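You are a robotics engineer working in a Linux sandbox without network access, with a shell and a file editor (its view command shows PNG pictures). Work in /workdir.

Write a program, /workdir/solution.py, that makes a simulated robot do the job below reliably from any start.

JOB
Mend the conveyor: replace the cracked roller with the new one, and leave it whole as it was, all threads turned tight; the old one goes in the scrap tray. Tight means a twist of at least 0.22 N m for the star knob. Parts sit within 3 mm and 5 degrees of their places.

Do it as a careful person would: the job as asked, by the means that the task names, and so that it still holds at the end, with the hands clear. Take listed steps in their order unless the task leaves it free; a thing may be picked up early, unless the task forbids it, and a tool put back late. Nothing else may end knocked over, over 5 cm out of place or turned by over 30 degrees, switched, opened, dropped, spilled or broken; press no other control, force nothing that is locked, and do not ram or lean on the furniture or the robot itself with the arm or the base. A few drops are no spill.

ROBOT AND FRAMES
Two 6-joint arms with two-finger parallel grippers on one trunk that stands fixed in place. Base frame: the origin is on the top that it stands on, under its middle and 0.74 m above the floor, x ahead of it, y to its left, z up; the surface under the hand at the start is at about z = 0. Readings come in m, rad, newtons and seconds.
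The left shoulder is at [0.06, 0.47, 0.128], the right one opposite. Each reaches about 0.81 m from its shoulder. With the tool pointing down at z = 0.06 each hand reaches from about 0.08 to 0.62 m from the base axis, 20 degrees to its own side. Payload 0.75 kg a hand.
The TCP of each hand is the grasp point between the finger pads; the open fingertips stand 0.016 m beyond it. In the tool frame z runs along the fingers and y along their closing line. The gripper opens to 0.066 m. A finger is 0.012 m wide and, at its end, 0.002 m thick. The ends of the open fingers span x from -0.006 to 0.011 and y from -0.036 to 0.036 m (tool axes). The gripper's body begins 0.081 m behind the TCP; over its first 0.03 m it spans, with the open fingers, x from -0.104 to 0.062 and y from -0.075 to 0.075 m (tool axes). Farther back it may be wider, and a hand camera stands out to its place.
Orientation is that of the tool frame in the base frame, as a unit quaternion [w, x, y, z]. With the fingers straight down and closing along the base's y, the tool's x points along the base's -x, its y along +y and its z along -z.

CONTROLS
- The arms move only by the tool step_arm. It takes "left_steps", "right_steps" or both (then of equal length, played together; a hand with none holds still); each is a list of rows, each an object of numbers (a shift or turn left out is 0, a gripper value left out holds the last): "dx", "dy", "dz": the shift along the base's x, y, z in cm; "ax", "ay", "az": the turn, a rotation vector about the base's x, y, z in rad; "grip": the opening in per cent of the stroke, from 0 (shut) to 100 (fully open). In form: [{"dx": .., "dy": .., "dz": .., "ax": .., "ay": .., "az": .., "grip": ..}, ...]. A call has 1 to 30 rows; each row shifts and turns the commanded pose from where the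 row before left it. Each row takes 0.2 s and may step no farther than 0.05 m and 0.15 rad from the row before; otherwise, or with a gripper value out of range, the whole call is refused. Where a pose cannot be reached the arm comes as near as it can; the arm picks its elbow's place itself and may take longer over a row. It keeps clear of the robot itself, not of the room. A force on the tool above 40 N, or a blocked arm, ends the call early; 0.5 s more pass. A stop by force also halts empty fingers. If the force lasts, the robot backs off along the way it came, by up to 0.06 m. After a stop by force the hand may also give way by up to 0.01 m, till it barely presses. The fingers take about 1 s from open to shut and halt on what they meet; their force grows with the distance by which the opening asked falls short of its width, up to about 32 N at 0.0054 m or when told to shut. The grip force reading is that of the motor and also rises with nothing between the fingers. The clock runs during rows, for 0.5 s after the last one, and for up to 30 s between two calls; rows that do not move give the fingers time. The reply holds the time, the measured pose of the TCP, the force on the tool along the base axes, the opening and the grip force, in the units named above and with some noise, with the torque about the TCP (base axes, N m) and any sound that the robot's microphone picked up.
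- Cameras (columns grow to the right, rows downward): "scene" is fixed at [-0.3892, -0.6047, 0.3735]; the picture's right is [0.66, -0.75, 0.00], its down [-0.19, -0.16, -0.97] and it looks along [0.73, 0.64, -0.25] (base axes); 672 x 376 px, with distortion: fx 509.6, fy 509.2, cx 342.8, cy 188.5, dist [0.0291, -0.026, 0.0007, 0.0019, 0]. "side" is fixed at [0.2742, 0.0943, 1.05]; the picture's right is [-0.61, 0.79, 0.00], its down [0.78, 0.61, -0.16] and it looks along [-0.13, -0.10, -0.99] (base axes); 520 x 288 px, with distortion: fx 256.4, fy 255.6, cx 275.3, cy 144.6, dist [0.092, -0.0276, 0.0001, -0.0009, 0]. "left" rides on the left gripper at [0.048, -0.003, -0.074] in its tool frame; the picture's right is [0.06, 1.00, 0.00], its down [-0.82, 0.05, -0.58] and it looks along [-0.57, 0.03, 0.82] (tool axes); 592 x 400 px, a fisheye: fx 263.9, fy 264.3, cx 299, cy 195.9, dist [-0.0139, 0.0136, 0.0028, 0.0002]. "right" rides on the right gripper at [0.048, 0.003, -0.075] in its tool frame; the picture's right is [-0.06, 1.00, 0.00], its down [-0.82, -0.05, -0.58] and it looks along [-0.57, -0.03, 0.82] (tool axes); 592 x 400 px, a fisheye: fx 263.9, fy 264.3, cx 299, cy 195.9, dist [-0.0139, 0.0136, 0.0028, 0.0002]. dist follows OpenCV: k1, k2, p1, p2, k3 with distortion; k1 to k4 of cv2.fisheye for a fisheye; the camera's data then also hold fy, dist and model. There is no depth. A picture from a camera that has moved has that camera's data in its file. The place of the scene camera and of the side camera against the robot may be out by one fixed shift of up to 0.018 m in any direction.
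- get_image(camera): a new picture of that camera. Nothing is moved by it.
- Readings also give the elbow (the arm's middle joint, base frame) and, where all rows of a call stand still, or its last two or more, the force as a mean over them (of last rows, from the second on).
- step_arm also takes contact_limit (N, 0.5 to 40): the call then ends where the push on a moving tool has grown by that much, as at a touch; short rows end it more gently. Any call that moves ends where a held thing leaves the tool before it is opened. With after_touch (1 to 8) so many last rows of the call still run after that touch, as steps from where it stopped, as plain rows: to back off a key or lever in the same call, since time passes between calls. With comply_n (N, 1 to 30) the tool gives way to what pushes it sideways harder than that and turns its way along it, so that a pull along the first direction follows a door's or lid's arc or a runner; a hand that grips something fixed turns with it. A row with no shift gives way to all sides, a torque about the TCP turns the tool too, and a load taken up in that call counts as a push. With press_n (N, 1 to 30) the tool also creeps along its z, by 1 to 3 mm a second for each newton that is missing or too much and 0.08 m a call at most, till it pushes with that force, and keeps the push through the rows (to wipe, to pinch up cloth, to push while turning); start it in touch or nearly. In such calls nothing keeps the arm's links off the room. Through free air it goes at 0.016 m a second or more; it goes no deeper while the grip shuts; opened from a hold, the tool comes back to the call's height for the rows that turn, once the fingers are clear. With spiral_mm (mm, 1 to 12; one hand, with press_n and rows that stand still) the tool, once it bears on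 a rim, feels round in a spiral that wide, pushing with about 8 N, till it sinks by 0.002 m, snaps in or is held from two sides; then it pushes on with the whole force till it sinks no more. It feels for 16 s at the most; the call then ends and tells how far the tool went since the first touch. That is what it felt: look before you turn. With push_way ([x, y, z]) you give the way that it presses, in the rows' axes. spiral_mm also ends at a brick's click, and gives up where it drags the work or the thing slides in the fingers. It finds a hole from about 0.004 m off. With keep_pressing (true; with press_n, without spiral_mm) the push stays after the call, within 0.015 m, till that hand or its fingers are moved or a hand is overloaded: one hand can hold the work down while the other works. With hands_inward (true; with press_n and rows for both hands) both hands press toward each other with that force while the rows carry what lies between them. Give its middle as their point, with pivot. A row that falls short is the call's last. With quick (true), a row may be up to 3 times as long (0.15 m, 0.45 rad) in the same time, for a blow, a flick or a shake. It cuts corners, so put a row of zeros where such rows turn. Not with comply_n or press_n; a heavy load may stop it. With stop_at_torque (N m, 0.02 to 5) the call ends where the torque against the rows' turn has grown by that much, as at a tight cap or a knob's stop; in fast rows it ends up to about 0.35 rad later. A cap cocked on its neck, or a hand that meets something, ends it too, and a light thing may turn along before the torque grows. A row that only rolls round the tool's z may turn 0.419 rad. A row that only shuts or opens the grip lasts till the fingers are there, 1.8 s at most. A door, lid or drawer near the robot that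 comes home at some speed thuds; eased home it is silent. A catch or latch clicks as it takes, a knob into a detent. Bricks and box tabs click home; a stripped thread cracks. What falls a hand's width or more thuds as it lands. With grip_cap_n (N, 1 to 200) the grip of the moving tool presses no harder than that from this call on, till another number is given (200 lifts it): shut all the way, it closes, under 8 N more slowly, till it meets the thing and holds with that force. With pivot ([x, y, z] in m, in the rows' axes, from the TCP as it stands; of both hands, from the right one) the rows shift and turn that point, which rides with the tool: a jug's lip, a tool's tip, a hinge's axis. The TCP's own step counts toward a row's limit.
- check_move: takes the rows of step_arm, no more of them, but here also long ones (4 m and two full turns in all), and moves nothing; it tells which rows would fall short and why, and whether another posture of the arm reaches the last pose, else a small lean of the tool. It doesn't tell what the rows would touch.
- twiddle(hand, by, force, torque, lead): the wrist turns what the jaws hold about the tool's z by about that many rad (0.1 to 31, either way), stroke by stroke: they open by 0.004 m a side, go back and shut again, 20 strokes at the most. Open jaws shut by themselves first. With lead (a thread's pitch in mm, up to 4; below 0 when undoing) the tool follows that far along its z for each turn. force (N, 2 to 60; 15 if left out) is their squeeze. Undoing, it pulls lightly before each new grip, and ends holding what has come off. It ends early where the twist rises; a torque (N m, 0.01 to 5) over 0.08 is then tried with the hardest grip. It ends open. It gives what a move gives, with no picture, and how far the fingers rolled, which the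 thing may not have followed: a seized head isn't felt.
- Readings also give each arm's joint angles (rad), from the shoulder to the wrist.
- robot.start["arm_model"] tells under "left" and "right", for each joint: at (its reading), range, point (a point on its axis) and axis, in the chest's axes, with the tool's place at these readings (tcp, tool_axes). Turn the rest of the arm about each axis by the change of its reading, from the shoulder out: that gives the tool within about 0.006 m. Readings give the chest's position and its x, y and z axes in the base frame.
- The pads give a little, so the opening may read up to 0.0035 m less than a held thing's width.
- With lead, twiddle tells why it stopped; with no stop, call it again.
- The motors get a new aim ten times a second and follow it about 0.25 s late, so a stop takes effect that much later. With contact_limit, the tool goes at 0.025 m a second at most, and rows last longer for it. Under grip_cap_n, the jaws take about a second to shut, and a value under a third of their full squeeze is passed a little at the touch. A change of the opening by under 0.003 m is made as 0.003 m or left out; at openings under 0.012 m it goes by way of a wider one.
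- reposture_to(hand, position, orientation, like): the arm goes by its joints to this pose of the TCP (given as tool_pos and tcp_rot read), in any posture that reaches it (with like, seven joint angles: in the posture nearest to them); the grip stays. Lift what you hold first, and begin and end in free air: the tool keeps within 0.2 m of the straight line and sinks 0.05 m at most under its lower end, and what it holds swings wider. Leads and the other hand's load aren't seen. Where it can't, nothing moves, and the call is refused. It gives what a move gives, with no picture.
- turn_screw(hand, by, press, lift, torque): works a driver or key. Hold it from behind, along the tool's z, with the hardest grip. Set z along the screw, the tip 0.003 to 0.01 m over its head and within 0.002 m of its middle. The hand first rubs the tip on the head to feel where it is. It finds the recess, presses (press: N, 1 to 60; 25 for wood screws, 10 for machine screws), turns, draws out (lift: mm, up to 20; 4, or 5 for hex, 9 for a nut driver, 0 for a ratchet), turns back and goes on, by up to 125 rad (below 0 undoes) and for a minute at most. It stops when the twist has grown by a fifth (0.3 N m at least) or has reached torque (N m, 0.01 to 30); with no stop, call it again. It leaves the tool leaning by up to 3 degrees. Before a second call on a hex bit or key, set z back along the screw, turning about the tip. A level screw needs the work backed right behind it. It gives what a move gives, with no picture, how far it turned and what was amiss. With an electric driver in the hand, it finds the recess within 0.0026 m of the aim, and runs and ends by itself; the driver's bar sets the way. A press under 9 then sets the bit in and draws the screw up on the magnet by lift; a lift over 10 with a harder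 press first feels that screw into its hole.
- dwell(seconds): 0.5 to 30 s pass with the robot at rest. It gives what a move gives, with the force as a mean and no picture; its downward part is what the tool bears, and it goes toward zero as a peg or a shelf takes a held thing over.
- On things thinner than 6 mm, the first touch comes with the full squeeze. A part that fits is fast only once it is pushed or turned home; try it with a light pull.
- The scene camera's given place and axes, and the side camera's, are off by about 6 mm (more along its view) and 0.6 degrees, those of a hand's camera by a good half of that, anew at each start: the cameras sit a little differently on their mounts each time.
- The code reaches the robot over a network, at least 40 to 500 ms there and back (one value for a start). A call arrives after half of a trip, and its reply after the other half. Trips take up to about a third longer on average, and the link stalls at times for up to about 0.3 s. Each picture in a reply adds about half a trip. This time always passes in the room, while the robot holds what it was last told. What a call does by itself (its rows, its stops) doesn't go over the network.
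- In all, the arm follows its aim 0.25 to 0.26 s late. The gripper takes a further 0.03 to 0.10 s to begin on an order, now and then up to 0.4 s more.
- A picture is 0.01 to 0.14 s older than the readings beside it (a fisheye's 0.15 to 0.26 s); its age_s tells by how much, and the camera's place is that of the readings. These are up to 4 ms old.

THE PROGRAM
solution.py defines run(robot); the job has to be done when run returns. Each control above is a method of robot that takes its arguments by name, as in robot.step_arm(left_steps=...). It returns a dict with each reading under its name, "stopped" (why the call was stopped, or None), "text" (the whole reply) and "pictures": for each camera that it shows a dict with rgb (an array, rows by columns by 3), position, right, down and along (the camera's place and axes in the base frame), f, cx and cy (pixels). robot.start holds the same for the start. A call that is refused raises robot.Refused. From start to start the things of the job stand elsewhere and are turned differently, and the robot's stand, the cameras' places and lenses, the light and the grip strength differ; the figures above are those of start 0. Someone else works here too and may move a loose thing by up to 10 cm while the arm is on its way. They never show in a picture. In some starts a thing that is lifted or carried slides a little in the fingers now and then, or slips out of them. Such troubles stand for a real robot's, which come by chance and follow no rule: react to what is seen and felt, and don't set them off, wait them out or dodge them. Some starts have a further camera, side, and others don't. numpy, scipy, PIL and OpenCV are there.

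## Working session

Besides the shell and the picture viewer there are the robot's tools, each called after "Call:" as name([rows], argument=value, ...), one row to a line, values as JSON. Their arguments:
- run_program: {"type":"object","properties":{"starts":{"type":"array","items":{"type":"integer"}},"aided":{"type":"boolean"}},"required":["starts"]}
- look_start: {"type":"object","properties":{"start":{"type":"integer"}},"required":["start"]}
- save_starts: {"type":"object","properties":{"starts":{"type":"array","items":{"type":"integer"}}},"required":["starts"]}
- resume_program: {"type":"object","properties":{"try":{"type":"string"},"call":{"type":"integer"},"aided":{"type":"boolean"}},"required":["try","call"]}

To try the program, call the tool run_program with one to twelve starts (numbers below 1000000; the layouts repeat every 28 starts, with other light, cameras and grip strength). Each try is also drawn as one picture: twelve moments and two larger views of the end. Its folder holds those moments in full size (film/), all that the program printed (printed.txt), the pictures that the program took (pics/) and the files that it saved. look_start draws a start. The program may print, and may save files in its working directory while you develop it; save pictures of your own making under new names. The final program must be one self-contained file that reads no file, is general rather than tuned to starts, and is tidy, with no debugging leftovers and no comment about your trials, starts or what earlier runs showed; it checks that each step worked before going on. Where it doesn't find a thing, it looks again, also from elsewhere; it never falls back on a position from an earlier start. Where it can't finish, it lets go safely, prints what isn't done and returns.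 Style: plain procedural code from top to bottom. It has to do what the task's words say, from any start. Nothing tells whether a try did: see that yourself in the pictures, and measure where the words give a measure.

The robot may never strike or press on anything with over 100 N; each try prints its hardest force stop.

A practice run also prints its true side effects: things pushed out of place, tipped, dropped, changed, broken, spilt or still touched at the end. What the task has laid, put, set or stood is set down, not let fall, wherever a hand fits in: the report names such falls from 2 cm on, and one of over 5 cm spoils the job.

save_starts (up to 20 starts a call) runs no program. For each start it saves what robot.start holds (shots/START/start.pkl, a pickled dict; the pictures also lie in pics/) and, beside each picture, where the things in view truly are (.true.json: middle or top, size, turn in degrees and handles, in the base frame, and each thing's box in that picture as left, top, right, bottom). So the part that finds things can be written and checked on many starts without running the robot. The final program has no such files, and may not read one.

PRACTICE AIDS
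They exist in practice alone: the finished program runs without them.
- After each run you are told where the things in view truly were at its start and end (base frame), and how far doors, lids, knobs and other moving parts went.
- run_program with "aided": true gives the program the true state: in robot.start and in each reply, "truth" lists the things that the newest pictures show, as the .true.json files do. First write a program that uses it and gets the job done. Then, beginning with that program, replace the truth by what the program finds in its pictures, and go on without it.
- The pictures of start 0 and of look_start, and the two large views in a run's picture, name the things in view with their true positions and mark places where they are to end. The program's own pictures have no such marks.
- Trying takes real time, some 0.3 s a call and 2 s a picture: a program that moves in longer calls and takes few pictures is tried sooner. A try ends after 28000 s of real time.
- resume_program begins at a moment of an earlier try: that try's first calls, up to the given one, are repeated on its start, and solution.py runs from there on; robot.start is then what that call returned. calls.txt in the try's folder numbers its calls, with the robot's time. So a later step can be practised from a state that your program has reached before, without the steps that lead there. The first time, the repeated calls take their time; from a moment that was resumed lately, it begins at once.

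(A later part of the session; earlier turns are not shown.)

```bash
cd /workdir && sed -n 300,660p src/p4.py
```

```text
        for _ in range(4):
            cell = np.unravel_index((scores - cost).argmax(), scores.shape)
            if scores[cell] > .2:
                guesses.append((scores[cell] - cost[cell], pic, level(np.r_[GRID[cell], thing.rest], yaws[cell])))
            scores[length(GRID - GRID[cell]) < .04] = 0
    for score, pic, T in sorted(guesses, key=lambda guess: -guess[0])[:8]:
        T, quality = measure(pic, thing, T, .008, .012)
        note('spot', thing.name, thing.kind, round(score, 2), round(quality, 2), mm(T[:3, 3]), deg(heading(T)))  # DEV
        if quality > SEEN:
            return quality + score / 2, resting(thing, T)
    return 0, None


def spot(pics, thing):
    """Searches these pictures for a thing in each of its forms. Tells whether it was found."""
    thing.state, best = 'lost', 0
    forms = [dict(KINDS[kind], kind=kind) for kind in FORMS.get(thing.colour, ())] or [{}]
    for form, (merit, T) in [(form, sighting(pics, SimpleNamespace(**{**vars(thing), **form}))) for form in forms]:
        if merit > best:
            vars(thing).update(form, state='loose', pose=T)
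            best = merit
    return best > 0


def fell_into_seat(pic, thing):
    """Tells whether a part that was lost over its seat is seen there."""
    if thing.seat is None or length(thing.pose[:2, 3] - thing.seat[:2, 3]) > .03:
        return False
    T, quality = measure(pic, thing, raised(thing.seat, .004), .004, .008)
    note('in seat?', thing.name, round(quality, 2), mm(apart(thing.seat, T)[:3]), deg(apart(thing.seat, T)[3:]))  # DEV
    if quality > SEEN:
        thing.state, thing.pose = 'seated', T
    return quality > SEEN


def look_round(arm, x, y):
    """Three pictures from high above that cover the table on the arm's side and in the middle."""
    use(arm)
    if not held_thing():
        jaws(arm, OPEN)
    pics = []
    for pitch in (.3, -.15, -.6):
        T = frame(R=turn([0, -pitch, 0])) @ down([0, 0, 0])
        T = frame(np.array([x, y * arm.side, .38]) - put(T, arm.mount[:3, 3])) @ T
        if pics:
            move(arm, T)
        else:
            travel(arm, T)
        pics.append(picture(arm))
    return pics


def search(arm, thing):
    """Looks for a thing: first all round where it was, then over the whole table."""
    if not held_thing():
        jaws(arm, OPEN)
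    for yaw in (0, 2.1, -2.1) if thing.pose is not None else ():
        views = [(down(np.r_[thing.pose[:2, 3] + [x, y], .17], yaw), length([x, y]))
                 for x in (-.05, 0, .05) for y in (-.05, 0, .05)]
        travel(arm, views[choose(arm, views, arm.gap, None)][0])
        pic = picture(arm)
        if (locate_hand(arm, pic, least=100) and fell_into_seat(pic, thing)) or spot([pic], thing):
            return
    for x, y in VIEWPOINTS:
        for each in [arm] + [other for other in job.arms.values() if other is not arm and not held_thing()]:
            if spot(look_round(each, x, y), thing):
                return
    raise Trouble(f'the {thing.name} is not found')


def look_at(arm, thing):
    """Measures a loose thing anew and tells whether it lies where it was thought to; if not, finds it again."""
    pic, before = picture(arm), thing.pose
    located = locate_hand(arm, pic, least=100)
    T, quality = measure(pic, thing, before, .006, thing.depth)
    note('look', thing.name, round(quality, 2), mm(apart(before, T)[:3]), deg(apart(before, T)[3:]), located)  # DEV
    if quality < SEEN:
        if not spot([pic], thing):
            search(arm, thing)
        return False
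    thing.pose = level(T[:3, 3], heading(T))
    if not located:
        # Without the conveyor in sight, the table under the thing tells the hand's height.
        arm.shift = arm.shift + [0, 0, thing.rest - T[2, 3]]
        thing.pose[2, 3] = thing.rest
    return length(T[:2, 3] - before[:2, 3]) < .015


def view_conveyor(arm):
    """Looks round until the conveyor is seen. Gives the pictures, the best of them and the conveyor's pose in it."""
    for x, y in VIEWPOINTS:
        pics, guesses, best = look_round(arm, x, y), [], (250, None, None)
        for pic in pics:
            scores, yaws = match(table_view(pic, .055)[0], WHOLE, {BLUE: BLUE, WARM: WARM},
                                 np.radians(range(-90, 90, 6)))
            cell = np.unravel_index(scores.argmax(), scores.shape)
            guesses.append((scores[cell], pic, level(np.r_[GRID[cell], 0], yaws[cell])))
        for score, pic, guess in sorted(guesses, key=lambda guess: -guess[0])[:2]:
            # The rollers repeat, so the fit starts at several places along the conveyor.
            for along in np.arange(-.08, .09, .02):
                T, count, share = fit_in_room(pic, guess @ frame([0, along, 0]), WHOLE, [], [.015] * 3 + [.06] * 3,
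                                              shades=[BLUE, WARM], reaches=(18, 9, 5, 3, 2))
                if score > .2 and share > .6 and count > best[0]:
                    note('conveyor', arm.name, round(score, 2), count, round(share, 2), mm(T[:3, 3]), deg(turn_of(T[:3, :3])))  # DEV
                    best = count, pic, T
        if best[1] is not None:
            return pics, best[1], best[2]
    raise Trouble('the conveyor is not found')


def cracked_slot(pics):
    """The slot whose roller is brown rather than yellow, or None if that is not plain."""
    hues = []
    for y in SLOTS:
        P = put(job.conveyor, [[x, y + side, .059] for x in np.linspace(-.03, .03, 15) for side in (-.005, 0, .005)])
        rgb = []
        for pic in pics:
            uv = project(pic, put(inv(pic['frame']), P))
            rgb.append(sample(pic['image'], uv)[in_sight(pic, uv)])
        r, g, b = np.vstack(rgb).T
        warm = r > 1.2 * b + 5
        hues.append(np.median((r - g)[warm] / (r - b)[warm]) if warm.sum() > 15 else np.nan)
    if np.isnan(hues).any() or np.diff(np.sort(hues))[-1] < .06:
        return None
    return SLOTS[np.argmax(hues)]


def coloured_cells(pic, hidden_by=()):
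    """The cells of the table in which something coloured is seen, and all that are seen."""
    view, seen = table_view(pic, .008, hidden_by)
    return cv2.blur(view[..., [BLUE, WARM, RED]].max(-1), (3, 3)) > .15, seen


def survey():
    """Finds the conveyor, its cracked roller and the bare parts of the table. Gives the slot and the pictures."""
    views = [view_conveyor(arm) for arm in job.arms.values()]
    # The hands' places are read better than their tilts, so the conveyor is placed by where it sees them.
    read = np.array([pic['read'][:3, 3] for _, pic, _ in views])
    local = np.array([put(inv(T), pic['read'][:3, 3]) for _, pic, T in views])
    yaw = np.arctan2(*(read[0] - read[1])[1::-1]) - np.arctan2(*(local[0] - local[1])[1::-1])
    job.conveyor = level((read - put(level([0, 0, 0], yaw), local)).mean(0) * [1, 1, 0], yaw)
    pics = []
    for arm, (more, best, T) in zip(job.arms.values(), views):
        take_error(arm, best, T)
        note('error', arm.name, mm(arm.shift), deg(arm.tilt), mm(job.conveyor[:3, 3]), deg(heading(job.conveyor)))  # DEV
        pics += [dict(pic, frame=corrected(arm, pic['read']) @ arm.mount) for pic in more]
    job.bare = np.any([seen & ~coloured for coloured, seen in map(coloured_cells, pics)], 0)
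    for x, y in VIEWPOINTS[1:]:
        if cracked_slot(pics) is None:
            pics += look_round(job.active, x, y)
    if cracked_slot(pics) is None:
        raise Trouble('no roller is seen to be cracked')
    return cracked_slot(pics), pics


# ---------------------------------------------------------------- taking and laying

def holds(arm, thing):
    return thing.gaps[0] < arm.gap < thing.gaps[1]


def check_hold(arm):
    thing = held_thing()
    if thing and not holds(arm, thing):
        thing.state, thing.pose = 'lost', pose(arm) @ thing.in_hand
        raise Trouble(f'the {thing.name} has left the fingers')


def measure_held(arm, pic, thing):
    """Sees how the thing lies in the fingers."""
    T, best = inv(arm.mount) @ thing.in_hand, (None, 0, 0)
    middle = put(inv(arm.mount), [.003, 0, .01])
    for S, doubt in [start for start in thing.starts if start[0][0, 0] > 0]:
        if doubt and best[2] > .7:
            break
        for reaches in ((8, 4, 2, 2), (24, 12, 6, 3, 2)):
            found, count, share = fit(pic, T @ S, thing.solids, moved(inv(pic['frame']), obstacles(thing)),
                                      np.array(thing.shifts) * (reaches[0] / 8) ** .5, middle, reaches)
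            best = max(best, (found, count, share - 2 * doubt), key=lambda f: f[1] * f[2])
            if share > .8:
                break
    note('held', thing.name, best[1], round(best[2], 2), mm(apart(thing.in_hand, arm.mount @ (T if best[0] is None else best[0]))[:3]), deg(apart(thing.in_hand, arm.mount @ (T if best[0] is None else best[0]))[3:]), 'is', mm((arm.mount @ (T if best[0] is None else best[0]))[:3, 3]))  # DEV
    if best[1] >= 15 and best[2] > .35:
        T = arm.mount @ best[0]
        # A knob's turn about its own axis does not matter.
        thing.in_hand = T @ level([0, 0, 0], heading(inv(T) @ thing.in_hand) * (thing.kind == 'knob'))


def plan_hold(arm, thing):
    """Chooses how to hold the thing where it lies; gives the tool's pose."""
    ways = [(S, H, a + b + .1 * sum(length(apart(thing.pose @ S @ H, T)) < .15 for T in thing.missed))
            for S, a in thing.turns for H, b in thing.holds]
    goal = thing.place if thing.state == 'seated' else thing.seat
    if thing.kind == 'guide' and goal is not None:
        # A guide fits one way round only, so the hold has to suit where it goes as well.
        ways = [(S, H, cost + strain(arm, goal @ H)) for S, H, cost in ways]
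    S, H, _ = ways[choose(arm, [(thing.pose @ S @ H, cost) for S, H, cost in ways], thing.opening, thing)]
    thing.in_hand = inv(H)
    return thing.pose @ S @ H


def draw_clear(arm, guide):
    """Slides a guide to where the fingers get round it, with their shut tips pressed on its flange."""
    def merit(shift):
        way = [frame(s * shift) @ guide.pose for s in (.3, .6, 1)]
        room = room_for([way[-1] @ H for H, _ in guide.holds], hand_points(guide.opening), obstacles(guide)).max()
        return min(room, .015) + 4 * min(room_for(way, surface_points(guide), obstacles(guide)).min(), .002) \
            - .05 * length(shift)

    shift = max([d * turn([0, 0, a])[0] for d in (.03, .05, .08, .11) for a in np.arange(24) * np.pi / 12], key=merit)
    jaws(arm, 0)
    touches = [guide.pose @ frame([x, -.017, .004], turn([lean, 0, 0])) @ down([0, 0, .017], a)
               for x in (-.05, -.015, .015, .05) for lean in (0, .2, .35) for a in np.arange(4) * np.pi / 2]
    costs = 20 * np.maximum(.003 - room_for([frame(shift) @ T for T in touches], hand_points(0), obstacles(guide)), 0) \
        + [.1 * length(T[:2, 3] - guide.pose[:2, 3]) + .02 * length(T[:2, 2]) for T in touches]
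    T = touches[choose(arm, list(zip(touches, costs)), 0, guide)]
    travel(arm, raised(T, .07))
    settle(arm, raised(T, .01), .002)
    lower(arm, T, .004)
    rows = rows_to(arm, arm.aim + joints_for(arm, frame(shift + .01 * unit(shift)) @ pose(arm)) - arm.q, .005)
    play(arm, [row(np.zeros(6))] * 3 + rows, press_n=6, push_way=[0, 0, -1])
    note('drawn', mm(shift), mm(pose(arm)[:3, 3] - T[:3, 3]), arm.force)  # DEV
    guide.pose = frame(apart(T, pose(arm))[:3] * [1, 1, 0]) @ guide.pose
    lift(arm, .06)


def reach_over(arm, thing):
    """Brings the hand, opened for the thing, just over it and sees exactly where it is now."""
    for _ in range(6):
        use(arm)
        if thing.state == 'lost':
            search(arm, thing)
        elif thing.state == 'seated':
            jaws(arm, thing.opening)
            travel(arm, backed(plan_hold(arm, thing), .045))
            located_picture(arm)
            return
        elif thing.kind == 'leaning guide':
            jaws(arm, thing.opening)
            travel(arm, backed(plan_hold(arm, thing), .07))
            locate_hand(arm, picture(arm), least=100)
            thing.state = 'lost'
            return
        else:
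            jaws(arm, OPEN)
            travel(arm, backed(plan_hold(arm, thing), .085))
            if not look_at(arm, thing):
                continue
            T = plan_hold(arm, thing)
            if thing.kind == 'guide' and room_for([T], hand_points(thing.opening), obstacles(thing))[0] < -.002:
                draw_clear(arm, thing)
                continue
            jaws(arm, thing.opening)
            travel(arm, backed(T, .045))
            if look_at(arm, thing):
                return
    raise Trouble(f'the {thing.name} is not seen clearly')


def close_round(arm, thing, T):
    """Brings the open fingers down round the thing, to this pose, and grips it."""
    if length(apart(pose(arm), T)[:3]) > .015:
        settle(arm, backed(T, .027), .0015, 3)
        move(arm, T, .008, free=.003, contact_limit=25)
    settle(arm, T, .0013, 3, free=.006)
    settle(arm, T, .004, 2, free=.006)
    if length(apart(pose(arm), T)[:3]) > .005:
        raise Trouble(f'the fingers do not get round the {thing.name}')
    # The jaws centre the thing and square it; what is left of the miss stays in the hold.
    x, _, z, _, pitch, _ = apart(np.eye(4), inv(pose(arm)) @ T)
    jaws(arm, max(0, thing.gaps[0] - .004))
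    if not holds(arm, thing):
        raise Trouble(f'the {thing.name} is not in the fingers')
    return frame([x, 0, z], turn([0, pitch, 0]))


def lift(arm, height):
    move(arm, raised(pose(arm), height), .008, free=.003)
    check_hold(arm)


def grasp(arm, thing):
    """Takes a thing from its seat or from wherever it lies. A hold that fails is shunned the next time."""
    reach_over(arm, thing)
    T = plan_hold(arm, thing)
    thing.missed.append(T)
    thing.in_hand = close_round(arm, thing, T) @ thing.in_hand
    note('grasped', thing.name, mm(arm.gap), job.reply[arm.name + '_grasp_force'])  # DEV
    thing.state, thing.missed = 'held', []
    if thing.kind == 'fallen knob':
        vars(thing).update(KINDS['knob'], kind='knob', in_hand=thing.in_hand @ FALLEN)
        lift(arm, thing.clear)
        lay_aside(arm, thing)
        raise Trouble(f'the {thing.name} had to be stood up first')
    if thing.kind == 'leaning guide':
        vars(thing).update(kind='guide', starts=[])
        lift(arm, thing.clear)
        lay_aside(arm, thing)
        thing.state = 'lost'
        raise Trouble(f'the {thing.name} had to be laid flat first')
    lift(arm, thing.clear)


def lower(arm, T, beyond):
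    """Steps down to a pose, and that far beyond it, until the load bears. Gives the height left above the pose."""
    aim, unloaded = pose(arm)[2, 3] - T[2, 3], np.inf
    while True:
        aim -= .004
        stopped = move(arm, raised(T, aim), .005, free=.0022)
        check_hold(arm)
        left, unloaded = pose(arm)[2, 3] - T[2, 3], min(unloaded, arm.force[2])
        note('  lower', mm(aim), mm(apart(T, pose(arm))[:3]), arm.force)  # DEV
        if stopped or aim < -beyond or left - aim > .007 or (left - aim > .002 and arm.force[2] > unloaded + 6):
            return left


def let_go(arm, thing, state, at):
    thing.state, thing.pose = state, at
    play(arm, relax_rows(arm) + [grip_row(thing.opening)])
    move(arm, backed(pose(arm), .045), .012, free=.006)


def aim_load(arm, thing, target):
    """The pose to give the held thing at a target, among those that come to the same."""
    ways = [(target @ S @ inv(thing.in_hand), cost) for S, cost in thing.turns]
    return target @ thing.turns[choose(arm, ways, thing.opening, thing)][0]


def set_down(arm, thing, target):
    """Lowers the held thing until it rests, and lets go. Keeps it and tells so if it comes to rest too high."""
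    T = target @ inv(thing.in_hand)
    move(arm, raised(T, .016), .008, free=.006, contact_limit=20)
    left = lower(arm, T, .02)
    note('laid', thing.name, mm(left))  # DEV
    if left > .012:
        lift(arm, .03)
        return False
    at = pose(arm) @ thing.in_hand
    let_go(arm, thing, 'loose', level(np.r_[at[:2, 3], target[2, 3]], heading(at)))
    return True


def choose_place(arm, thing, reserved):
    """Finds a bare place on the table for a part, easy to reach and with room round it; tells whether there is one."""
    solids = obstacles(thing) + moved(job.conveyor, LEAFLET) + [s for t in reserved for s in moved(t.place, t.solids)]
    local, reach = put(inv(job.conveyor), FLOOR)[..., :2], length(GRID - arm.shoulder[:2])
    free = job.bare & (abs(local) < BENCH - [.03, .05]).all(-1) & (abs(local) > [.085, .125]).any(-1)
    for height in (.003, ROLLER_RADIUS):
        free &= clearance(FLOOR + [0, 0, height], solids) > .001
    free = cv2.distanceTransform(free.astype(np.uint8), cv2.DIST_L2, 5) * CELL
    cells = np.argwhere((free > .01) & (reach > .2) & (reach < .55))
    at = FLOOR[tuple(cells.T)]
    above = np.min([clearance(at + [0, 0, z], solids) - r for z, r in ((.12, .04), (.17, .09), (.27, .09))], 0)
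    cost = .02 * length(at - thing.seat[:3, 3]) + .2 * np.maximum(abs(reach[tuple(cells.T)] - .38) - .12, 0) \
        + .15 * np.maximum(.18 - clearance(at + [0, 0, .2], ROBOT[:2]), 0)
    best = -1, 0, None
    for yaw in np.radians([0, 30, -30, 60, -60, 90, -90]) if thing.kind == 'guide' else (0,):
        start = level([0, 0, thing.rest], heading(thing.seat) + yaw)
        offsets = np.unique(np.round(put(start, footprint(thing))[:, :2] / CELL).astype(int), axis=0)
        index = np.clip(cells[:, None] + offsets, 0, np.array(free.shape) - 1)
        room = np.minimum(free[index[..., 0], index[..., 1]].min(1), above)
```

```bash
cd /workdir && cat src/p1.py src/p2.py
```

```text
"""Mend the conveyor: knobs and guides off, the rollers swapped, guides and knobs on again.

Things are modelled as boxes and rods. They are found by their colour in the hand cameras and then
measured by fitting the model's outline. Fitting the conveyor also tells where the hand truly is.
Lengths are in m, angles in rad; poses are 4 x 4 matrices.
"""
from types import SimpleNamespace

import cv2
import numpy as np
from scipy.spatial.transform import Rotation

cv2.setNumThreads(1)


# ---------------------------------------------------------------- poses and solids

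def turn(v):
    return cv2.Rodrigues(np.array(v, float))[0]


def turn_of(R):
    return Rotation.from_matrix(R).as_rotvec()


def frame(p=(0, 0, 0), R=np.eye(3)):
    T = np.eye(4)
    T[:3, :3], T[:3, 3] = R, p
    return T


def level(p, yaw=0.):
    return frame(p, turn([0, 0, yaw]))


def down(p, yaw=0.):
    """A tool pose with the fingers straight down."""
    return level(p, yaw) @ np.diag([-1., 1, -1, 1])


def raised(T, dz):
    return frame([0, 0, dz]) @ T


def turned(v, pivot):
    R = turn(v)
    return frame(pivot - R @ pivot, R)


def inv(T):
    return frame(-T[:3, :3].T @ T[:3, 3], T[:3, :3].T)


def put(T, P):
    return np.asarray(P) @ T[:3, :3].T + T[:3, 3]


def apart(A, B):
    """The shift and the turn that lead from pose A to pose B."""
    return np.r_[B[:3, 3] - A[:3, 3], turn_of(B[:3, :3] @ A[:3, :3].T)]


def between(A, B, share):
    d = apart(A, B) * share
    return frame(A[:3, 3] + d[:3], turn(d[3:]) @ A[:3, :3])


def heading(T):
    return np.arctan2(T[1, 0], T[0, 0])


def length(v):
    return np.linalg.norm(v, axis=-1)


def unit(v):
    return v / np.maximum(length(v), 1e-12)[..., None]


def ramp(x, zero, one):
    return np.clip((x - zero) / (one - zero), 0, 1)


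NONE, GREY, BLUE, WARM, RED, DARK, YELLOW, BROWN = range(8)


def box(low, high, colour=GREY):
    low, high = np.array(low, float), np.array(high, float)
    return 'box', frame((low + high) / 2), abs(high - low) / 2, colour


def rod(a, b, radius, colour=GREY):
    a, b = np.array(a, float), np.array(b, float)
    R = Rotation.align_vectors([unit(b - a)], [[0, 0, 1]])[0].as_matrix()
    return 'rod', frame((a + b) / 2, R), np.array([radius, radius, length(b - a) / 2]), colour


def moved(T, solids):
    return [(kind, T @ F, half, colour) for kind, F, half, colour in solids]


def clearance(P, solids):
    """The distance of each point from the nearest solid, below zero inside one."""
    nearest = np.ones(P.shape[:-1])
    for kind, F, half, _ in solids:
        p = abs(put(inv(F), P))
        if kind == 'box':
            d = p - half
        else:
            d = np.stack([length(p[..., :2]), p[..., 2]], -1) - half[1:]
        nearest = np.minimum(nearest, length(np.maximum(d, 0)) + np.minimum(d.max(-1), 0))
    return nearest


def cast(solids, rays):
    """The depth and the colour that each ray from the origin meets first."""
    depth, met = np.full(len(rays), np.inf), np.full(len(rays), NONE)
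    for kind, F, half, colour in solids:
        o, d = inv(F)[:3, 3], rays @ F[:3, :3]
        d = np.where(abs(d) < 1e-9, 1e-9, d)
        a, b = (-half - o) / d, (half - o) / d
        near, far = np.minimum(a, b), np.maximum(a, b)
        if kind == 'box':
            enter, leave = near.max(1), far.min(1)
        else:
            a, b = d[:, 0] ** 2 + d[:, 1] ** 2, d[:, :2] @ o[:2]
            square = b * b - a * (o[:2] @ o[:2] - half[0] ** 2)
            root = np.sqrt(np.maximum(square, 0))
            enter = np.where(square > 0, np.maximum((-b - root) / a, near[:, 2]), np.inf)
            leave = np.minimum((-b + root) / a, far[:, 2])
        hit = (enter < leave) & (enter > 0) & (enter < depth)
        depth[hit], met[hit] = enter[hit], colour
    return depth, met


def outline(solids, pitch):
    """Points, directions and colours along the solids' edges, as seen from the origin."""
    points, ways, shades = [], [], []
    for kind, F, half, colour in solids:
        p, t, lines = [], [], []
        if kind == 'box':
            lines = [(np.roll([0, a, b], axis) * half, axis) for axis in range(3) for a in (-1, 1) for b in (-1, 1)]
        else:
            o = inv(F)[:3, 3]
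            if length(o[:2]) > 1.02 * half[0]:
                sides = np.arctan2(o[1], o[0]) + np.array([-1, 1]) * np.arccos(half[0] / length(o[:2]))
                lines = [(np.array([np.cos(a), np.sin(a), 0]) * half, 2) for a in sides]
            a = np.linspace(0, 2 * np.pi, max(8, int(2 * np.pi * half[0] / pitch)), endpoint=False)
            for end in (-1, 1):
                p.append(np.column_stack([np.cos(a), np.sin(a), end + 0 * a]) * half)
                t.append(np.column_stack([-np.sin(a), np.cos(a), 0 * a]))
        for middle, axis in lines:
            n, way = max(1, int(2 * half[axis] / pitch)), np.eye(3)[axis]
            p.append(middle + ((np.arange(n)[:, None] + .5) / n * 2 - 1) * half[axis] * way)
            t.append(np.tile(way, (n, 1)))
        points.append(put(F, np.vstack(p)))
        ways.append(np.vstack(t) @ F[:3, :3].T)
        shades.append(np.full(len(points[-1]), colour))
    return np.vstack(points), np.vstack(ways), np.concatenate(shades)


# ---------------------------------------------------------------- the parts

# The conveyor's frame: origin on the table under its middle, the rollers along x.
WALL_TOP, FLANGE_TOP, AXLE_HEIGHT, STUD_TOP = .050, .054, .046, .066
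STUD_X, UPRIGHT_X = .072, .057
SLOTS = (-.09, -.03, .03, .09)
ROLLER_RADIUS, KNOB_HEIGHT = .016, .042
THREAD_PITCH, KNOB_TWIST = .001, .34

FRAME = [box([s * .055, -.125, 0], [s * .085, .125, WALL_TOP]) for s in (-1, 1)] \
    + [rod([s * STUD_X, 0, WALL_TOP], [s * STUD_X, 0, STUD_TOP], .003) for s in (-1, 1)] \
    + [box([-.014, -.152, 0], [.014, .152, .005], NONE)]
# A guide: origin under the middle of its upright, x along it, the flange towards -y. The rods are the stud's hole.
GUIDE = [box([-.125, -.028, 0], [.125, .002, .004], BLUE), box([-.125, -.002, 0], [.125, .002, .026], BLUE),
         rod([0, -.015, .003], [0, -.015, .004], .0035, BLUE), rod([0, -.015, .003], [0, -.015, .00402], .0035)]
# A roller: origin in its middle, x along it.
ROLLER = [rod([-.0502, 0, 0], [.0502, 0, 0], .0159, WARM), rod([-.064, 0, 0], [.064, 0, 0], .004)]
# A knob: origin under its hub.
KNOB = [rod([0, 0, 0], [0, 0, .030], .010, DARK), rod([0, 0, .030], [0, 0, KNOB_HEIGHT], .0124, DARK)] \
    + [moved(level([0, 0, 0], a), [rod([.0115, 0, .030], [.0115, 0, KNOB_HEIGHT], .0049, DARK)])[0]
       for a in np.arange(5) * 2 * np.pi / 5]
# A knob that lies on its side, in a frame on the table under its middle.
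FALLEN = frame([-.0255, 0, .01], turn([0, 1.43, 0]) @ turn([0, 0, np.pi]))
TRAY_FLOOR = .004
TRAY = [box([-.09, -.05, 0], [.09, .05, TRAY_FLOOR], RED)] \
    + [box([s * .087, -.05, 0], [s * .09, .05, .035], RED) for s in (-1, 1)] \
    + [box([-.09, s * .047, 0], [.09, s * .05, .035], RED) for s in (-1, 1)]
CRADLE = [box([-.04, -.03, 0], [.04, .03, .005], BROWN), box([-.04, -.02, 0], [.04, .02, .011], BROWN)]


def guide_seat(side):
    return level([side * UPRIGHT_X, 0, WALL_TOP], side * np.pi / 2)


def knob_seat(side):
    return level([side * STUD_X, 0, FLANGE_TOP])


def roller_seat(y):
    return level([0, y, AXLE_HEIGHT])


WHOLE = FRAME + [s for side in (-1, 1) for s in moved(guide_seat(side), GUIDE) + moved(knob_seat(side), KNOB)] \
    + [s for y in SLOTS for s in moved(roller_seat(y), ROLLER)]


# ---------------------------------------------------------------- pictures

# The outline of a finger's face that the hand camera sees, in the tool frame, with the jaws shut.
FINGER = np.array([[16.87, 18.63, -23.06], [8.88, .58, 17.48], [-.67, -.08, 15.73], [-27.17, 7.29, -56.73]]) / 1000
CELL = .004
GRID = np.stack(np.meshgrid(np.arange(-.28, .72, CELL), np.arange(-.72, .72, CELL), indexing='ij'), -1)


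def camera_frame(pic):
    U, _, V = np.linalg.svd(np.column_stack([pic['right'], pic['down'], pic['along']]))
    return frame(pic['position'], U @ V)


def project(pic, P):
    """Points in a hand camera's frame to pixels."""
    k, r = pic['dist'], np.maximum(length(P[..., :2]), 1e-9)
    a = np.arctan2(r, P[..., 2])
    bent = a * (1 + k[0] * a ** 2 + k[1] * a ** 4 + k[2] * a ** 6 + k[3] * a ** 8)
    return P[..., :2] * (bent / r)[..., None] * [pic['f'], pic['fy']] + [pic['cx'], pic['cy']]


def rays(pic, uv):
    scale = np.array([pic['f'], pic['fy']])
    guess = (uv - [pic['cx'], pic['cy']]) / scale
    for _ in range(4):
        a = np.maximum(length(guess), 1e-9)[..., None]
        ray = np.concatenate([guess * np.sin(a) / a, np.cos(a)], -1)
        guess = guess + (uv - project(pic, ray)) / scale
    return ray


def sample(image, uv, border=cv2.BORDER_REPLICATE):
    at = uv.astype(np.float32).reshape(len(uv), -1, 2)
    return cv2.remap(image, at, None, cv2.INTER_LINEAR, borderMode=border).reshape(uv.shape[:-1] + image.shape[2:])


def in_sight(pic, uv):
    return sample(pic['sight'], uv, cv2.BORDER_CONSTANT) == 255


def across(pic, P, ways):
    """Where edge points fall in the picture, and the edges' normals there."""
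    uv = project(pic, P)
    t = unit(project(pic, P + 1e-4 * ways) - uv)
    return uv, np.column_stack([-t[:, 1], t[:, 0]])


def prepare(pic, mount, gap):
    """Adds a white-balanced image, its brightness, and the part that the fingers leave in sight."""
    rgb = pic['rgb'].astype(np.float32)
    some = rgb[::3, ::3].reshape(-1, 3)
    grey = some[(some.max(1) > 60) & (some.max(1) < 250) & (some.min(1) > .72 * some.max(1))]
    gain = 1 / np.median(grey / grey.mean(1, keepdims=True), 0) if len(grey) > 50 else np.ones(3)
    height, width = rgb.shape[:2]
    sight = np.zeros((height, width), np.uint8)
    cv2.circle(sight, (round(pic['cx']), round(pic['cy'])), width // 2 - 6, 255, -1)
    jaw = np.vstack([[.035, .15, -.04], [.03, .045, -.037], [.026, .012, -.04], FINGER,
                     [-.03, .008, -.08], [-.03, .1, -.12]])
    finger = np.vstack([FINGER[0] + .45 * (FINGER[0] - FINGER[1]), FINGER[1:]])
    for side in (-1, 1):
        for corners, closing in ((jaw, [[width / 2 + side * width, 2 * height]]), (finger, np.zeros((0, 2)))):
            P = (corners + [0, gap / 2, 0]) * [1, side, 1]
            uv = project(pic, put(inv(mount), np.vstack([np.linspace(a, b, 8) for a, b in zip(P, P[1:])])))
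            cv2.fillPoly(sight, [np.round(np.vstack([uv, closing])).astype(np.int32)], 0)
    sight[-30:] = 0
    return dict(pic, image=cv2.GaussianBlur(rgb * gain.astype(np.float32), (0, 0), .5),
                bright=float(np.percentile(rgb.max(2), 80)), sight=cv2.erode(sight, np.ones((7, 7), np.uint8)))


def colours(pic, rgb):
    """How far each pixel has each colour, from 0 to about 1."""
    r, g, b = rgb[..., 0], rgb[..., 1], rgb[..., 2]
    has = np.zeros(rgb.shape[:-1] + (8,), np.float32)
    rich, hue = (r - b) / (r + b + 30), (r - g) / np.maximum(r - b, 1)
    has[..., BLUE] = ramp(-rich, .04, .2)
    has[..., WARM] = ramp(rich, .08, .4) * ramp(hue, .85, .7)
    has[..., RED] = ramp(rich, .1, .25) * ramp(hue, .7, .85)
    has[..., YELLOW] = ramp(rich, .1, .25) * ramp(hue, .38, .28)
    has[..., BROWN] = ramp(rich, .1, .2) * ramp(hue, .28, .38) * ramp(hue, .85, .7)
    has[..., DARK] = 1.6 * ramp(np.log((rgb.max(-1) + 5) / pic['bright']), 0, -2) * ramp(abs(rich), .3, .12)
    return has


def find_mount(pic, given, gap):
    """Where the camera truly sits in the tool frame, from the fingers' outline in its picture."""
    P, ways = [], []
    for side in (-1, 1):
        corners = (FINGER + [0, gap / 2, 0]) * [1, side, 1]
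        for a, b, shares in zip(corners, corners[1:], ((.15, .93, 12), (.3, .7, 3), (.05, .85, 14))):
            P.append(a + np.linspace(*shares)[:, None] * (b - a))
            ways.append(np.tile(-side * unit(b - a), (shares[2], 1)))
    P, ways, x = np.vstack(P), np.vstack(ways), np.zeros(6)
    grey = pic['rgb'].max(2).astype(np.float32)
    bright = np.percentile(grey, 75)

    def mount(x):
        return frame(given[:3, 3] + .004 * x[:3], turn(.005 * x[3:]) @ given[:3, :3])

    def misses(x):
        return ((project(pic, put(inv(mount(x)), P)) - seen) * normal).sum(1)

    for reach in (30, 20, 10, 5, 3):
        T = inv(mount(x))
        uv, normal = across(pic, put(T, P), ways @ T[:3, :3].T)
        steps = np.arange(-reach - 4, reach + 4.01, .5)
        profile = sample(grey, uv[:, None] + steps[:, None] * normal[:, None])
        outer, inner = profile[:, :-8], profile[:, 8:]
        drop = np.log((outer + 15) / (inner + 15)) * ramp(inner / bright, .8, .5) * ramp(outer / bright, .4, .7)
        window = np.clip(drop.argmax(1)[:, None] + np.arange(-2, 11), 0, len(steps) - 1)
        slope = np.maximum(-np.diff(np.take_along_axis(profile, window, 1)), 0) ** 2
        seen = uv + ((slope * (steps[window][:, :-1] + .25)).sum(1) / (slope.sum(1) + 1e-9))[:, None] * normal
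        for _ in range(5):
            x = descend(misses, x, 4 * (drop.max(1) > .2) / (1 + (6 * misses(x) / reach) ** 2))
    return mount(x) if np.mean(abs(misses(x)) < .7) > .5 else given


def descend(misses, x, weights):
    """One least-squares step, with x held lightly to zero."""
    r = misses(x)
    J = np.column_stack([(misses(x + e) - r) / 1e-3 for e in np.eye(len(x)) * 1e-3])
    return x - np.linalg.solve(J.T @ (J * weights[:, None]) + np.eye(len(x)), J.T @ (weights * r) + x)


def visible_edges(pic, solids, others, shades, pitch):
    """The points of the solids' outline at which one of these colours ends, with inward normals."""
    P, ways, inside = outline([s for s in solids if s[3] in shades], pitch)
    uv, normal = across(pic, P, ways)
    keep = in_sight(pic, uv) & in_sight(pic, uv + 3 * normal) & in_sight(pic, uv - 3 * normal)
    keep &= cast(solids + others, unit(P))[0] > length(P) - .0008
    P, uv, normal, inside = P[keep], uv[keep], normal[keep], inside[keep]
    met = np.array([cast(solids + others, rays(pic, uv + s * normal))[1] for s in (-3, -.3, .3, 3)])
    backwards = met[2] != inside
    normal[backwards], met[:, backwards] = -normal[backwards], met[::-1, backwards]
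    keep = (met[2:] == inside).all(0) & (met[:2] != inside).all(0)
    return P[keep], uv[keep], normal[keep], inside[keep], met[1, keep]


def seek(pic, uv, normal, inside, outside, reach):
    """Finds the change of colour along each normal; gives its place and how plain it is."""
    steps = np.arange(-reach - 3, reach + 3.01, .5)
    at = uv[:, None] + steps[:, None] * normal[:, None]
    along = np.column_stack([-normal[:, 1], normal[:, 0]])[:, None]
    rgb = sum(sample(pic['image'], at + s * along) for s in (-1, 0, 1)) / 3
    has, each, n = colours(pic, rgb), np.arange(len(uv)), len(steps) - 12
    lead = has[each, :, inside] - has[each, :, outside]
    rise = sum(lead[:, 6 + a:6 + a + n] - lead[:, 6 - a:6 - a + n] for a in (1, 2, 4, 6)) / 4
    rise *= ramp(has[each, :, inside][:, 11:11 + n], .1, .45) * in_sight(pic, at[:, 6:-6])
    best = (rise * (1 - .25 * (steps[6:-6] / reach) ** 2)).argmax(1)
    window = best[:, None] + np.arange(13)
    piece = rgb[each[:, None], window]
    change = piece[:, -2:].mean(1) - piece[:, :2].mean(1)
    slope = np.maximum((np.diff(piece, axis=1) * change[:, None]).sum(2), 0) ** 2
    offset = (slope * (steps[window][:, :-1] + .25)).sum(1) / (slope.sum(1) + 1e-9)
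    return uv + offset[:, None] * normal, ramp(rise[each, best], .1, .3)


def fit(pic, T, solids, others, spread, pivot=None, reaches=(12, 6, 3, 2), shades=None):
    """Fits a model's outline to the picture. T, the others and the pivot are in the camera's frame.

    spread says how far T may be off along and about its own axes. Gives the pose, the number of
    outline points that were met, and their share of those in sight.
    """
    pivot = T[:3, 3] if pivot is None else pivot
    axes = np.kron(np.eye(2), T[:3, :3]) * spread
    shades = shades or [solids[0][3]]
    pitch = np.clip(length(T[:3, 3]) / 60, .001, .003) if DARK in shades else .003

    def change(x):
        d = axes @ x
        return frame(d[:3]) @ turned(d[3:], pivot)

    def misses(x):
        return ((project(pic, put(change(x), P)) - seen) * normal).sum(1)

    x = np.zeros(6)
    for reach in reaches:
        P, uv, normal, inside, outside = visible_edges(pic, moved(change(x) @ T, solids), others, shades, pitch)
        if len(P) < 8:
            return T, 0, 0.
        P = put(inv(change(x)), P)
        seen, plain = seek(pic, uv, normal, inside, outside, reach)
        for scale in np.array([.5, .35, .25, .2, .2]) * reach:
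            x = descend(misses, x, plain / (1 + (misses(x) / scale) ** 2) ** 2 / max(1., scale) ** 2 / 2)
    met = (plain > .3) & (abs(misses(x)) < 1.2)
    pic['debug'] = dict(uv=project(pic, put(change(x), P)), seen=seen, met=met, r=misses(x), P=put(inv(T), P))  # DEV
    return change(x) @ T, int(met.sum()), met.mean()


def table_view(pic, height, hidden_by=()):
    """The colours on a level plane, cell by cell of GRID, and which cells are in sight."""
    P = put(inv(pic['frame']), np.dstack([GRID, np.full(GRID.shape[:2], height)]))
    uv = project(pic, P)
    seen = in_sight(pic, uv) & (P[..., 2] > 0) & (length(P) < 2.2 * (pic['frame'][2, 3] - height))
    seen[seen] = cast(moved(inv(pic['frame']), hidden_by), unit(P[seen]))[1] == NONE
    return colours(pic, sample(pic['image'], uv)) * seen[..., None], seen


def match(view, solids, shades, yaws):
    """How well the solids, seen from above, match the view with their origin at each cell.

    shades maps the solids' colours to the colours to look for. Gives the best score and its yaw.
    """
    n = int(max(length(F[:2, 3]) + length(half) for _, F, half, _ in solids) / CELL) + 5
    cells = np.mgrid[-n:n + 1, -n:n + 1].reshape(2, -1).T * CELL
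    met = cast(moved(frame([0, 0, -9]), solids), unit(np.c_[cells, np.full(len(cells), -9.)]))[1]
    scores = np.zeros((len(yaws),) + view.shape[:2], np.float32)
    for own, sought in shades.items():
        body = (met == own).reshape(2 * n + 1, -1).astype(np.float32)
        rim = cv2.dilate(body, np.ones((9, 9))) - cv2.dilate(body, np.ones((3, 3)))
        stencil, plane = (body / body.sum() - rim / rim.sum()) / len(shades), view[..., sought].copy()
        for score, yaw in zip(scores, yaws):
            spin = cv2.getRotationMatrix2D((n, n), np.degrees(yaw), 1)
            score += cv2.filter2D(plane, -1, cv2.warpAffine(stencil, spin, body.shape), borderType=cv2.BORDER_CONSTANT)
    return scores.max(0), np.array(yaws)[scores.argmax(0)]
```

```bash
cd /workdir && cat src/p3.py src/devlib.py src/x7.py tt.sh ed.py
```

```text
# ---------------------------------------------------------------- the arms

HANDS = {'left': 1, 'right': -1}
JOINTS = [0, 1, 3, 4, 5, 6]
# First guesses, refined by every move: how far each joint hangs below its aim, and how far friction holds it back.
SAG = np.array([0, -14., -7., 0, 0, 0]) / 1000
PLAY = np.array([2.5, 14., 7., 3., 4., 2.]) / 1000
OPEN, WRIST_BACK, STRETCH, ROLL_RANGE = .066, .2, .598, 3.

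job = SimpleNamespace()


class Trouble(Exception):
    """A step could not be done."""


def forward(arm, q):
    """The tool's pose, as it is read, and the Jacobian at these joint angles."""
    model, T, axes, points = arm.model, frame(arm.chest), [], []
    for j, angle in zip(JOINTS, q):
        axis, point = unit(np.array(model['axis'][j])), np.array(model['point'][j])
        axes.append(T[:3, :3] @ axis)
        points.append(put(T, point))
        T = T @ turned(axis * (angle - model['at'][j]), point)
    T = T @ arm.tool
    return T, np.hstack([np.cross(axes, T[:3, 3] - np.array(points)), axes]).T


def take_readings(reply):
    for arm in job.arms.values():
        q = np.array(reply[arm.name + '_joint angles'])[JOINTS]
        T, J = forward(arm, q)
        miss = np.array(reply[arm.name + '_tool_pos']) - T[:3, 3]
        arm.q = q + np.linalg.lstsq(np.vstack([5 * J[:3], np.eye(6)]), np.r_[5 * miss, np.zeros(6)], rcond=None)[0]
        arm.read = forward(arm, arm.q)[0]
        arm.gap = reply[arm.name + '_finger_gap']
        arm.force = np.array(reply[arm.name + '_contact_force'])
        arm.twist = -np.array(reply[arm.name + '_ft_torque']) @ arm.read[:3, 2]
    job.reply = reply  # DEV


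def corrected(arm, read):
    """A reading of the tool's pose, less the error that the camera last showed."""
    return frame(read[:3, 3] + arm.shift, turn(arm.tilt) @ read[:3, :3])


def pose(arm):
    return corrected(arm, arm.read)


def as_read(arm, T):
    return frame(T[:3, 3] - arm.shift, turn(-arm.tilt) @ T[:3, :3])


def roll(arm):
    """The wrist's roll, clockwise from above, from the middle of its range."""
    return arm.q[5] * arm.roll_sense


def stretch(arm, T):
    return length(put(as_read(arm, T), [0, 0, -WRIST_BACK]) - arm.shoulder)


def within_reach(arm, T):
    """The pose, leant towards the shoulder as far as is needed to reach it."""
    for _ in range(90):
        if stretch(arm, T) < STRETCH:
            break
        T = turned(.008 * unit(np.cross(T[:3, 2], T[:3, 3] - arm.shoulder)), T[:3, 3]) @ T
    return T


def joints_for(arm, T):
    want, q = as_read(arm, within_reach(arm, T)), arm.q
    d = apart(arm.read, want)
    n = 1 + int(max(length(d[:3]) / .03, length(d[3:]) / .2))
    for share in np.minimum(np.arange(1, n + 4) / n, 1):
        F, J = forward(arm, q)
        q = q + np.linalg.solve(J.T @ J + 1e-6 * np.eye(6), J.T @ apart(F, between(arm.read, want, share)))
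    q[5] = np.clip((q[5] + np.pi) % (2 * np.pi) - np.pi, -ROLL_RANGE, ROLL_RANGE)
    return q


def sync(arm):
    """Makes the commanded pose a known one where the arm rests; at the start and at a stop the robot sets its own."""
    arm.aim = np.clip(arm.q + arm.sag, *arm.limits)
    T = forward(arm, arm.aim)[0]
    try:
        take_readings(job.robot.reposture_to(
            hand=arm.name, position=T[:3, 3].tolist(), like=np.insert(arm.q, 2, 0).tolist(),
            orientation=np.roll(Rotation.from_matrix(T[:3, :3]).as_quat(), 1).tolist()))
    except job.robot.Refused:
        note('SYNC REFUSED')  # DEV
        pass


def play(arm, rows, **options):
    """Plays the rows; gives the reason if they were stopped."""
    for first in range(0, len(rows), 30):
        reply = job.robot.step_arm(**{arm.name + '_steps': rows[first:first + 30]}, **options)
        take_readings(reply)
        if reply['stopped'] or 'press_n' in options:
            note('STOP', (reply['stopped'] or '')[:110], arm.force, round(arm.twist, 2))  # DEV
            sync(arm)
            return reply['stopped']
    return None


def row(d):
    return dict(zip(('dx', 'dy', 'dz', 'ax', 'ay', 'az'), map(float, np.r_[100 * d[:3], d[3:]])))


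def grip_row(gap):
    return {'grip': float(np.clip(gap / OPEN * 100, 0, 100))}


def roll_rows(arm, to, step=.41):
    """Rows that roll the wrist to this angle."""
    angle = np.clip(to, -ROLL_RANGE, ROLL_RANGE) - arm.aim[5] * arm.roll_sense
    n = 1 + int(abs(angle) / step)
    arm.aim = arm.aim + np.eye(6)[5] * angle * arm.roll_sense
    return [row(np.r_[0, 0, 0, forward(arm, arm.aim)[0][:3, 2] * angle / n])] * n


def rows_to(arm, aim, step=.035):
    """Rows that take the commanded pose along a straight line to that of these joint angles."""
    aim = np.clip(aim, *arm.limits)
    A, B = forward(arm, arm.aim)[0], forward(arm, aim)[0]
    swing = max(abs(aim - arm.aim).max(), length(apart(A, B)[3:]))
    n = 1 + int(max(length(B[:3, 3] - A[:3, 3]) / step, swing / min(.13, 6 * step)))
    while True:
        way = [frame(A[:3, 3] + s * (B[:3, 3] - A[:3, 3]), forward(arm, arm.aim + s * (aim - arm.aim))[0][:3, :3])
               for s in np.linspace(0, 1, n + 1)]
        steps = [apart(a, b) for a, b in zip(way, way[1:])]
        if max(length(d[3:]) for d in steps) < .145:
            break
        n += 1
    arm.aim = aim
    return [row(d) for d in steps]


def relax_rows(arm, lift=0.):
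    """Rows that put the aim where the arm is, so that it neither presses nor creeps."""
    return rows_to(arm, arm.q + arm.sag + np.linalg.lstsq(forward(arm, arm.q)[1], np.eye(6)[2] * lift, rcond=.01)[0])


def move(arm, T, step=.035, free=.05, **options):
    """Goes to a pose, leading each joint by its friction.

    A miss smaller than free is taken to be due to the arm and not to a touch, and refines the sag and the friction.
    """
    q, before = joints_for(arm, T), arm.q
    way = q - before
    if abs(way).max() > .2:
        way = q - joints_for(arm, between(pose(arm), T, .8))
        way[5] = q[5] - before[5]
    sense = np.sign(way) * (abs(way) > .0007 * np.array([1, 1, 1, 2, 2, 2]))
    stopped = play(arm, rows_to(arm, q + arm.sag + sense * arm.play, step) + [row(np.zeros(6))], **options)
    if not stopped and length(pose(arm)[:3, 3] - T[:3, 3]) < free:
        miss, far = np.clip(q - arm.q, -.03, .03), abs(q - before) > .03
        arm.sag = np.clip(arm.sag + np.where(far, .5, .4) * miss * abs(sense), SAG - .03, SAG + .03)
        arm.play = np.clip(arm.play + np.where(far, 0, .25) * miss * sense, .4 * PLAY, 1.7 * PLAY)
    return stopped


def settle(arm, T, within, tries=5, free=.05):
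    """Moves until the tool is that near the pose."""
    T = within_reach(arm, T)
    for _ in range(tries):
        d = apart(pose(arm), T)
        if length(d[:3]) < within and length(d[3:]) < 8 * within:
            break
        if move(arm, T, .015, free):
            raise Trouble(f'the {arm.name} hand has met something')
    note('  settle', mm(apart(pose(arm), T)[:3]), deg(apart(pose(arm), T)[3:]), _)  # DEV


def jaws(arm, gap):
    if abs(gap - arm.gap) > .001:
        play(arm, [grip_row(gap)])


def picture(arm):
    pic = prepare(job.robot.get_image(camera=arm.name)['pictures'][arm.name], arm.mount, arm.gap)
    pic['frame'], pic['read'] = pose(arm) @ arm.mount, arm.read
    keep(arm, pic)  # DEV
    return pic


def set_up(robot):
    job.robot, job.arms, start = robot, {}, robot.start
    for name, side in HANDS.items():
        model, chest = start['arm_model'][name], np.array(start['chest position'])
        sense = np.sign(np.dot(model['axis'][6], model['tool_axes'][2]))
        z, wrist = sense * unit(np.array(model['axis'][6])), np.array(model['point'][6])
        y = unit(np.cross(z, model['tool_axes'][0]))
        job.arms[name] = SimpleNamespace(
            name=name, side=side, model=model, chest=chest, shoulder=chest + model['point'][1], roll_sense=sense,
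            tool=frame(wrist + z * (z @ (model['tcp'] - wrist)), np.column_stack([np.cross(y, z), y, z])),
            limits=(np.array(model['range'])[JOINTS] + [.01, -.01]).T, shift=np.zeros(3), tilt=np.zeros(3),
            sag=SAG, play=PLAY)
    take_readings(start)
    for arm in job.arms.values():
        pic = start['pictures'][arm.name]
        arm.mount = find_mount(pic, inv(arm.read) @ camera_frame(pic), arm.gap)
        note('mount', arm.name, mm(arm.mount[:3, 3]))  # DEV

# ---- development only
import pickle as _pk, glob as _glob, os as _os, time as _time
from PIL import Image as _Im
RESUME=None
_out=[]
def note(*a):
    if not _out: _out.append(open('o.txt','w'))
    print(len(getattr(job.robot,'calls',[])),round(job.reply['time'],1),*a,file=_out[0],flush=True)
def mm(v): return np.round(np.array(v)*1000,1).tolist()
def deg(v): return np.round(np.degrees(v),1).tolist()
_kept=[]
def keep(arm,pic):
    assert len(_kept)<110,'too many pictures'
    _kept.append(dict(call=len(job.robot.calls),file=job.robot.calls[-1][3][arm.name],hand=arm.name,frame=pic['frame'],mount=arm.mount,gap=arm.gap,read=arm.read,q=arm.q))
    pic['kept']=_kept[-1]
class _Rec:
    def __init__(s,robot):
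        s.robot=robot;s.Refused=robot.Refused;s.calls=[];s.old=[];s.start=robot.start;s.t0=_time.time();s.truth=[]
        if RESUME:
            d=_pk.load(open(f'/workdir/runs/{RESUME[0]}/rec.pkl','rb'));s.start=d['start'];s.old=d['calls'][:RESUME[1]]
    def __getattr__(s,name):
        def call(**kw):
            k=len(s.calls)
            if k<len(s.old):
                n,okw,r,files=s.old[k];assert n==name,(k,n,name)
                s.calls.append((n,okw,r,files))
                if isinstance(r,str): raise s.Refused(r)
                r=dict(r);r['pictures']={c:dict(p,rgb=np.array(_Im.open(files[c]).convert('RGB'))) for c,p in r.get('pictures',{}).items()}
                s.truth=r.get('truth',s.truth)
                return r
            try: r=getattr(s.robot,name)(**kw)
            except s.Refused as e:
                s.calls.append((name,kw,str(e),{}));raise
            files={c:_os.path.abspath(max(_glob.glob(f'pics/*_{c}.png'),key=lambda f:int(f[5:].split('_')[0]))) for c in r.get('pictures',{})}
            s.calls.append((name,kw,dict(r,pictures={c:{a:b for a,b in p.items() if a!='rgb'} for c,p in r.get('pictures',{}).items()}),files))
            s.truth=r.get('truth',s.truth)
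            if 'sound' in r.get('text','') or 'heard' in r.get('text',''): note('SOUND',[l for l in r['text'].split('\n') if 'sound' in l or 'heard' in l])
            return r
        return call
_run=run
def run(robot):
    r=_Rec(robot)
    try: _run(r)
    finally:
        _pk.dump(dict(start=r.start,calls=r.calls,kept=_kept),open('rec.pkl','wb'))
        print('real',round(_time.time()-r.t0),'cpu',round(_time.process_time()),'pics',sum(len(c[3]) for c in r.calls))
# fault injection: drop the far guide off the conveyor's end, several times
def inject(thing,k):
    arm=job.fitter
    rs=np.random.RandomState(int(abs(job.conveyor[:2,3].sum())*1e6)%100000+k)
    for _ in range(200):
        target=job.conveyor@level([rs.uniform(-.08,.08),arm.side*(.125+rs.uniform(.005,.09)),rs.uniform(.075,.095)],np.pi/2+rs.uniform(-.35,.35))
        if room_for([raised(target,-target[2,3]+.002)],surface_points(thing),solids_of('loose',thing)+ROBOT)[0]>.015: break
    travel(arm,target@inv(thing.in_hand));note('INJECT drop',mm(put(inv(job.conveyor),target[:3,3])),deg(heading(target)))
    play(arm,[grip_row(.012)])
    thing.state,thing.pose='lost',pose(arm)@thing.in_hand
def again(k):
    def step(t):
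        if k not in _done:
            grasp(job.fitter,t);_done.append(k);inject(t,k)
        take_off(t)
    return step
_done=[]
_plan_job=plan_job
def plan_job():
    s=_plan_job();g=s[3][1]
    return [s[1]]+[(again(k),g) for k in range(3)]+[(put_in,g)]
#!/bin/bash
for r in runs/$1_*; do echo == $r; awk '$1>36' $r/o.txt | grep -E "TROUBLE|FAILED|FELT|PLACE|SHORT|REFUSED|SOUND| spot .* (0\.[5-9][0-9]*|1.0) \[|in seat|STOP.*(force on|blocked|left the)" | cut -c1-150 | head -${2:-14}; done
def sub(f,a,b,n=1):
    f='/workdir/src/'+f+'.py'
    s=open(f).read(); assert s.count(a)>=1,(f,a); assert n==0 or s.count(a)==1,('many',a); open(f,'w').write(s.replace(a,b))
def swap(f,first,nxt,text):
    """replace from the line that starts with `first` up to the one that starts with `nxt`"""
    f='/workdir/src/'+f+'.py'
    s=open(f).read();i=s.index('\n'+first)+1;j=s.index('\n'+nxt,i)+1
    open(f,'w').write(s[:i]+text.strip('\n')+'\n\n\n'+s[j:])
```

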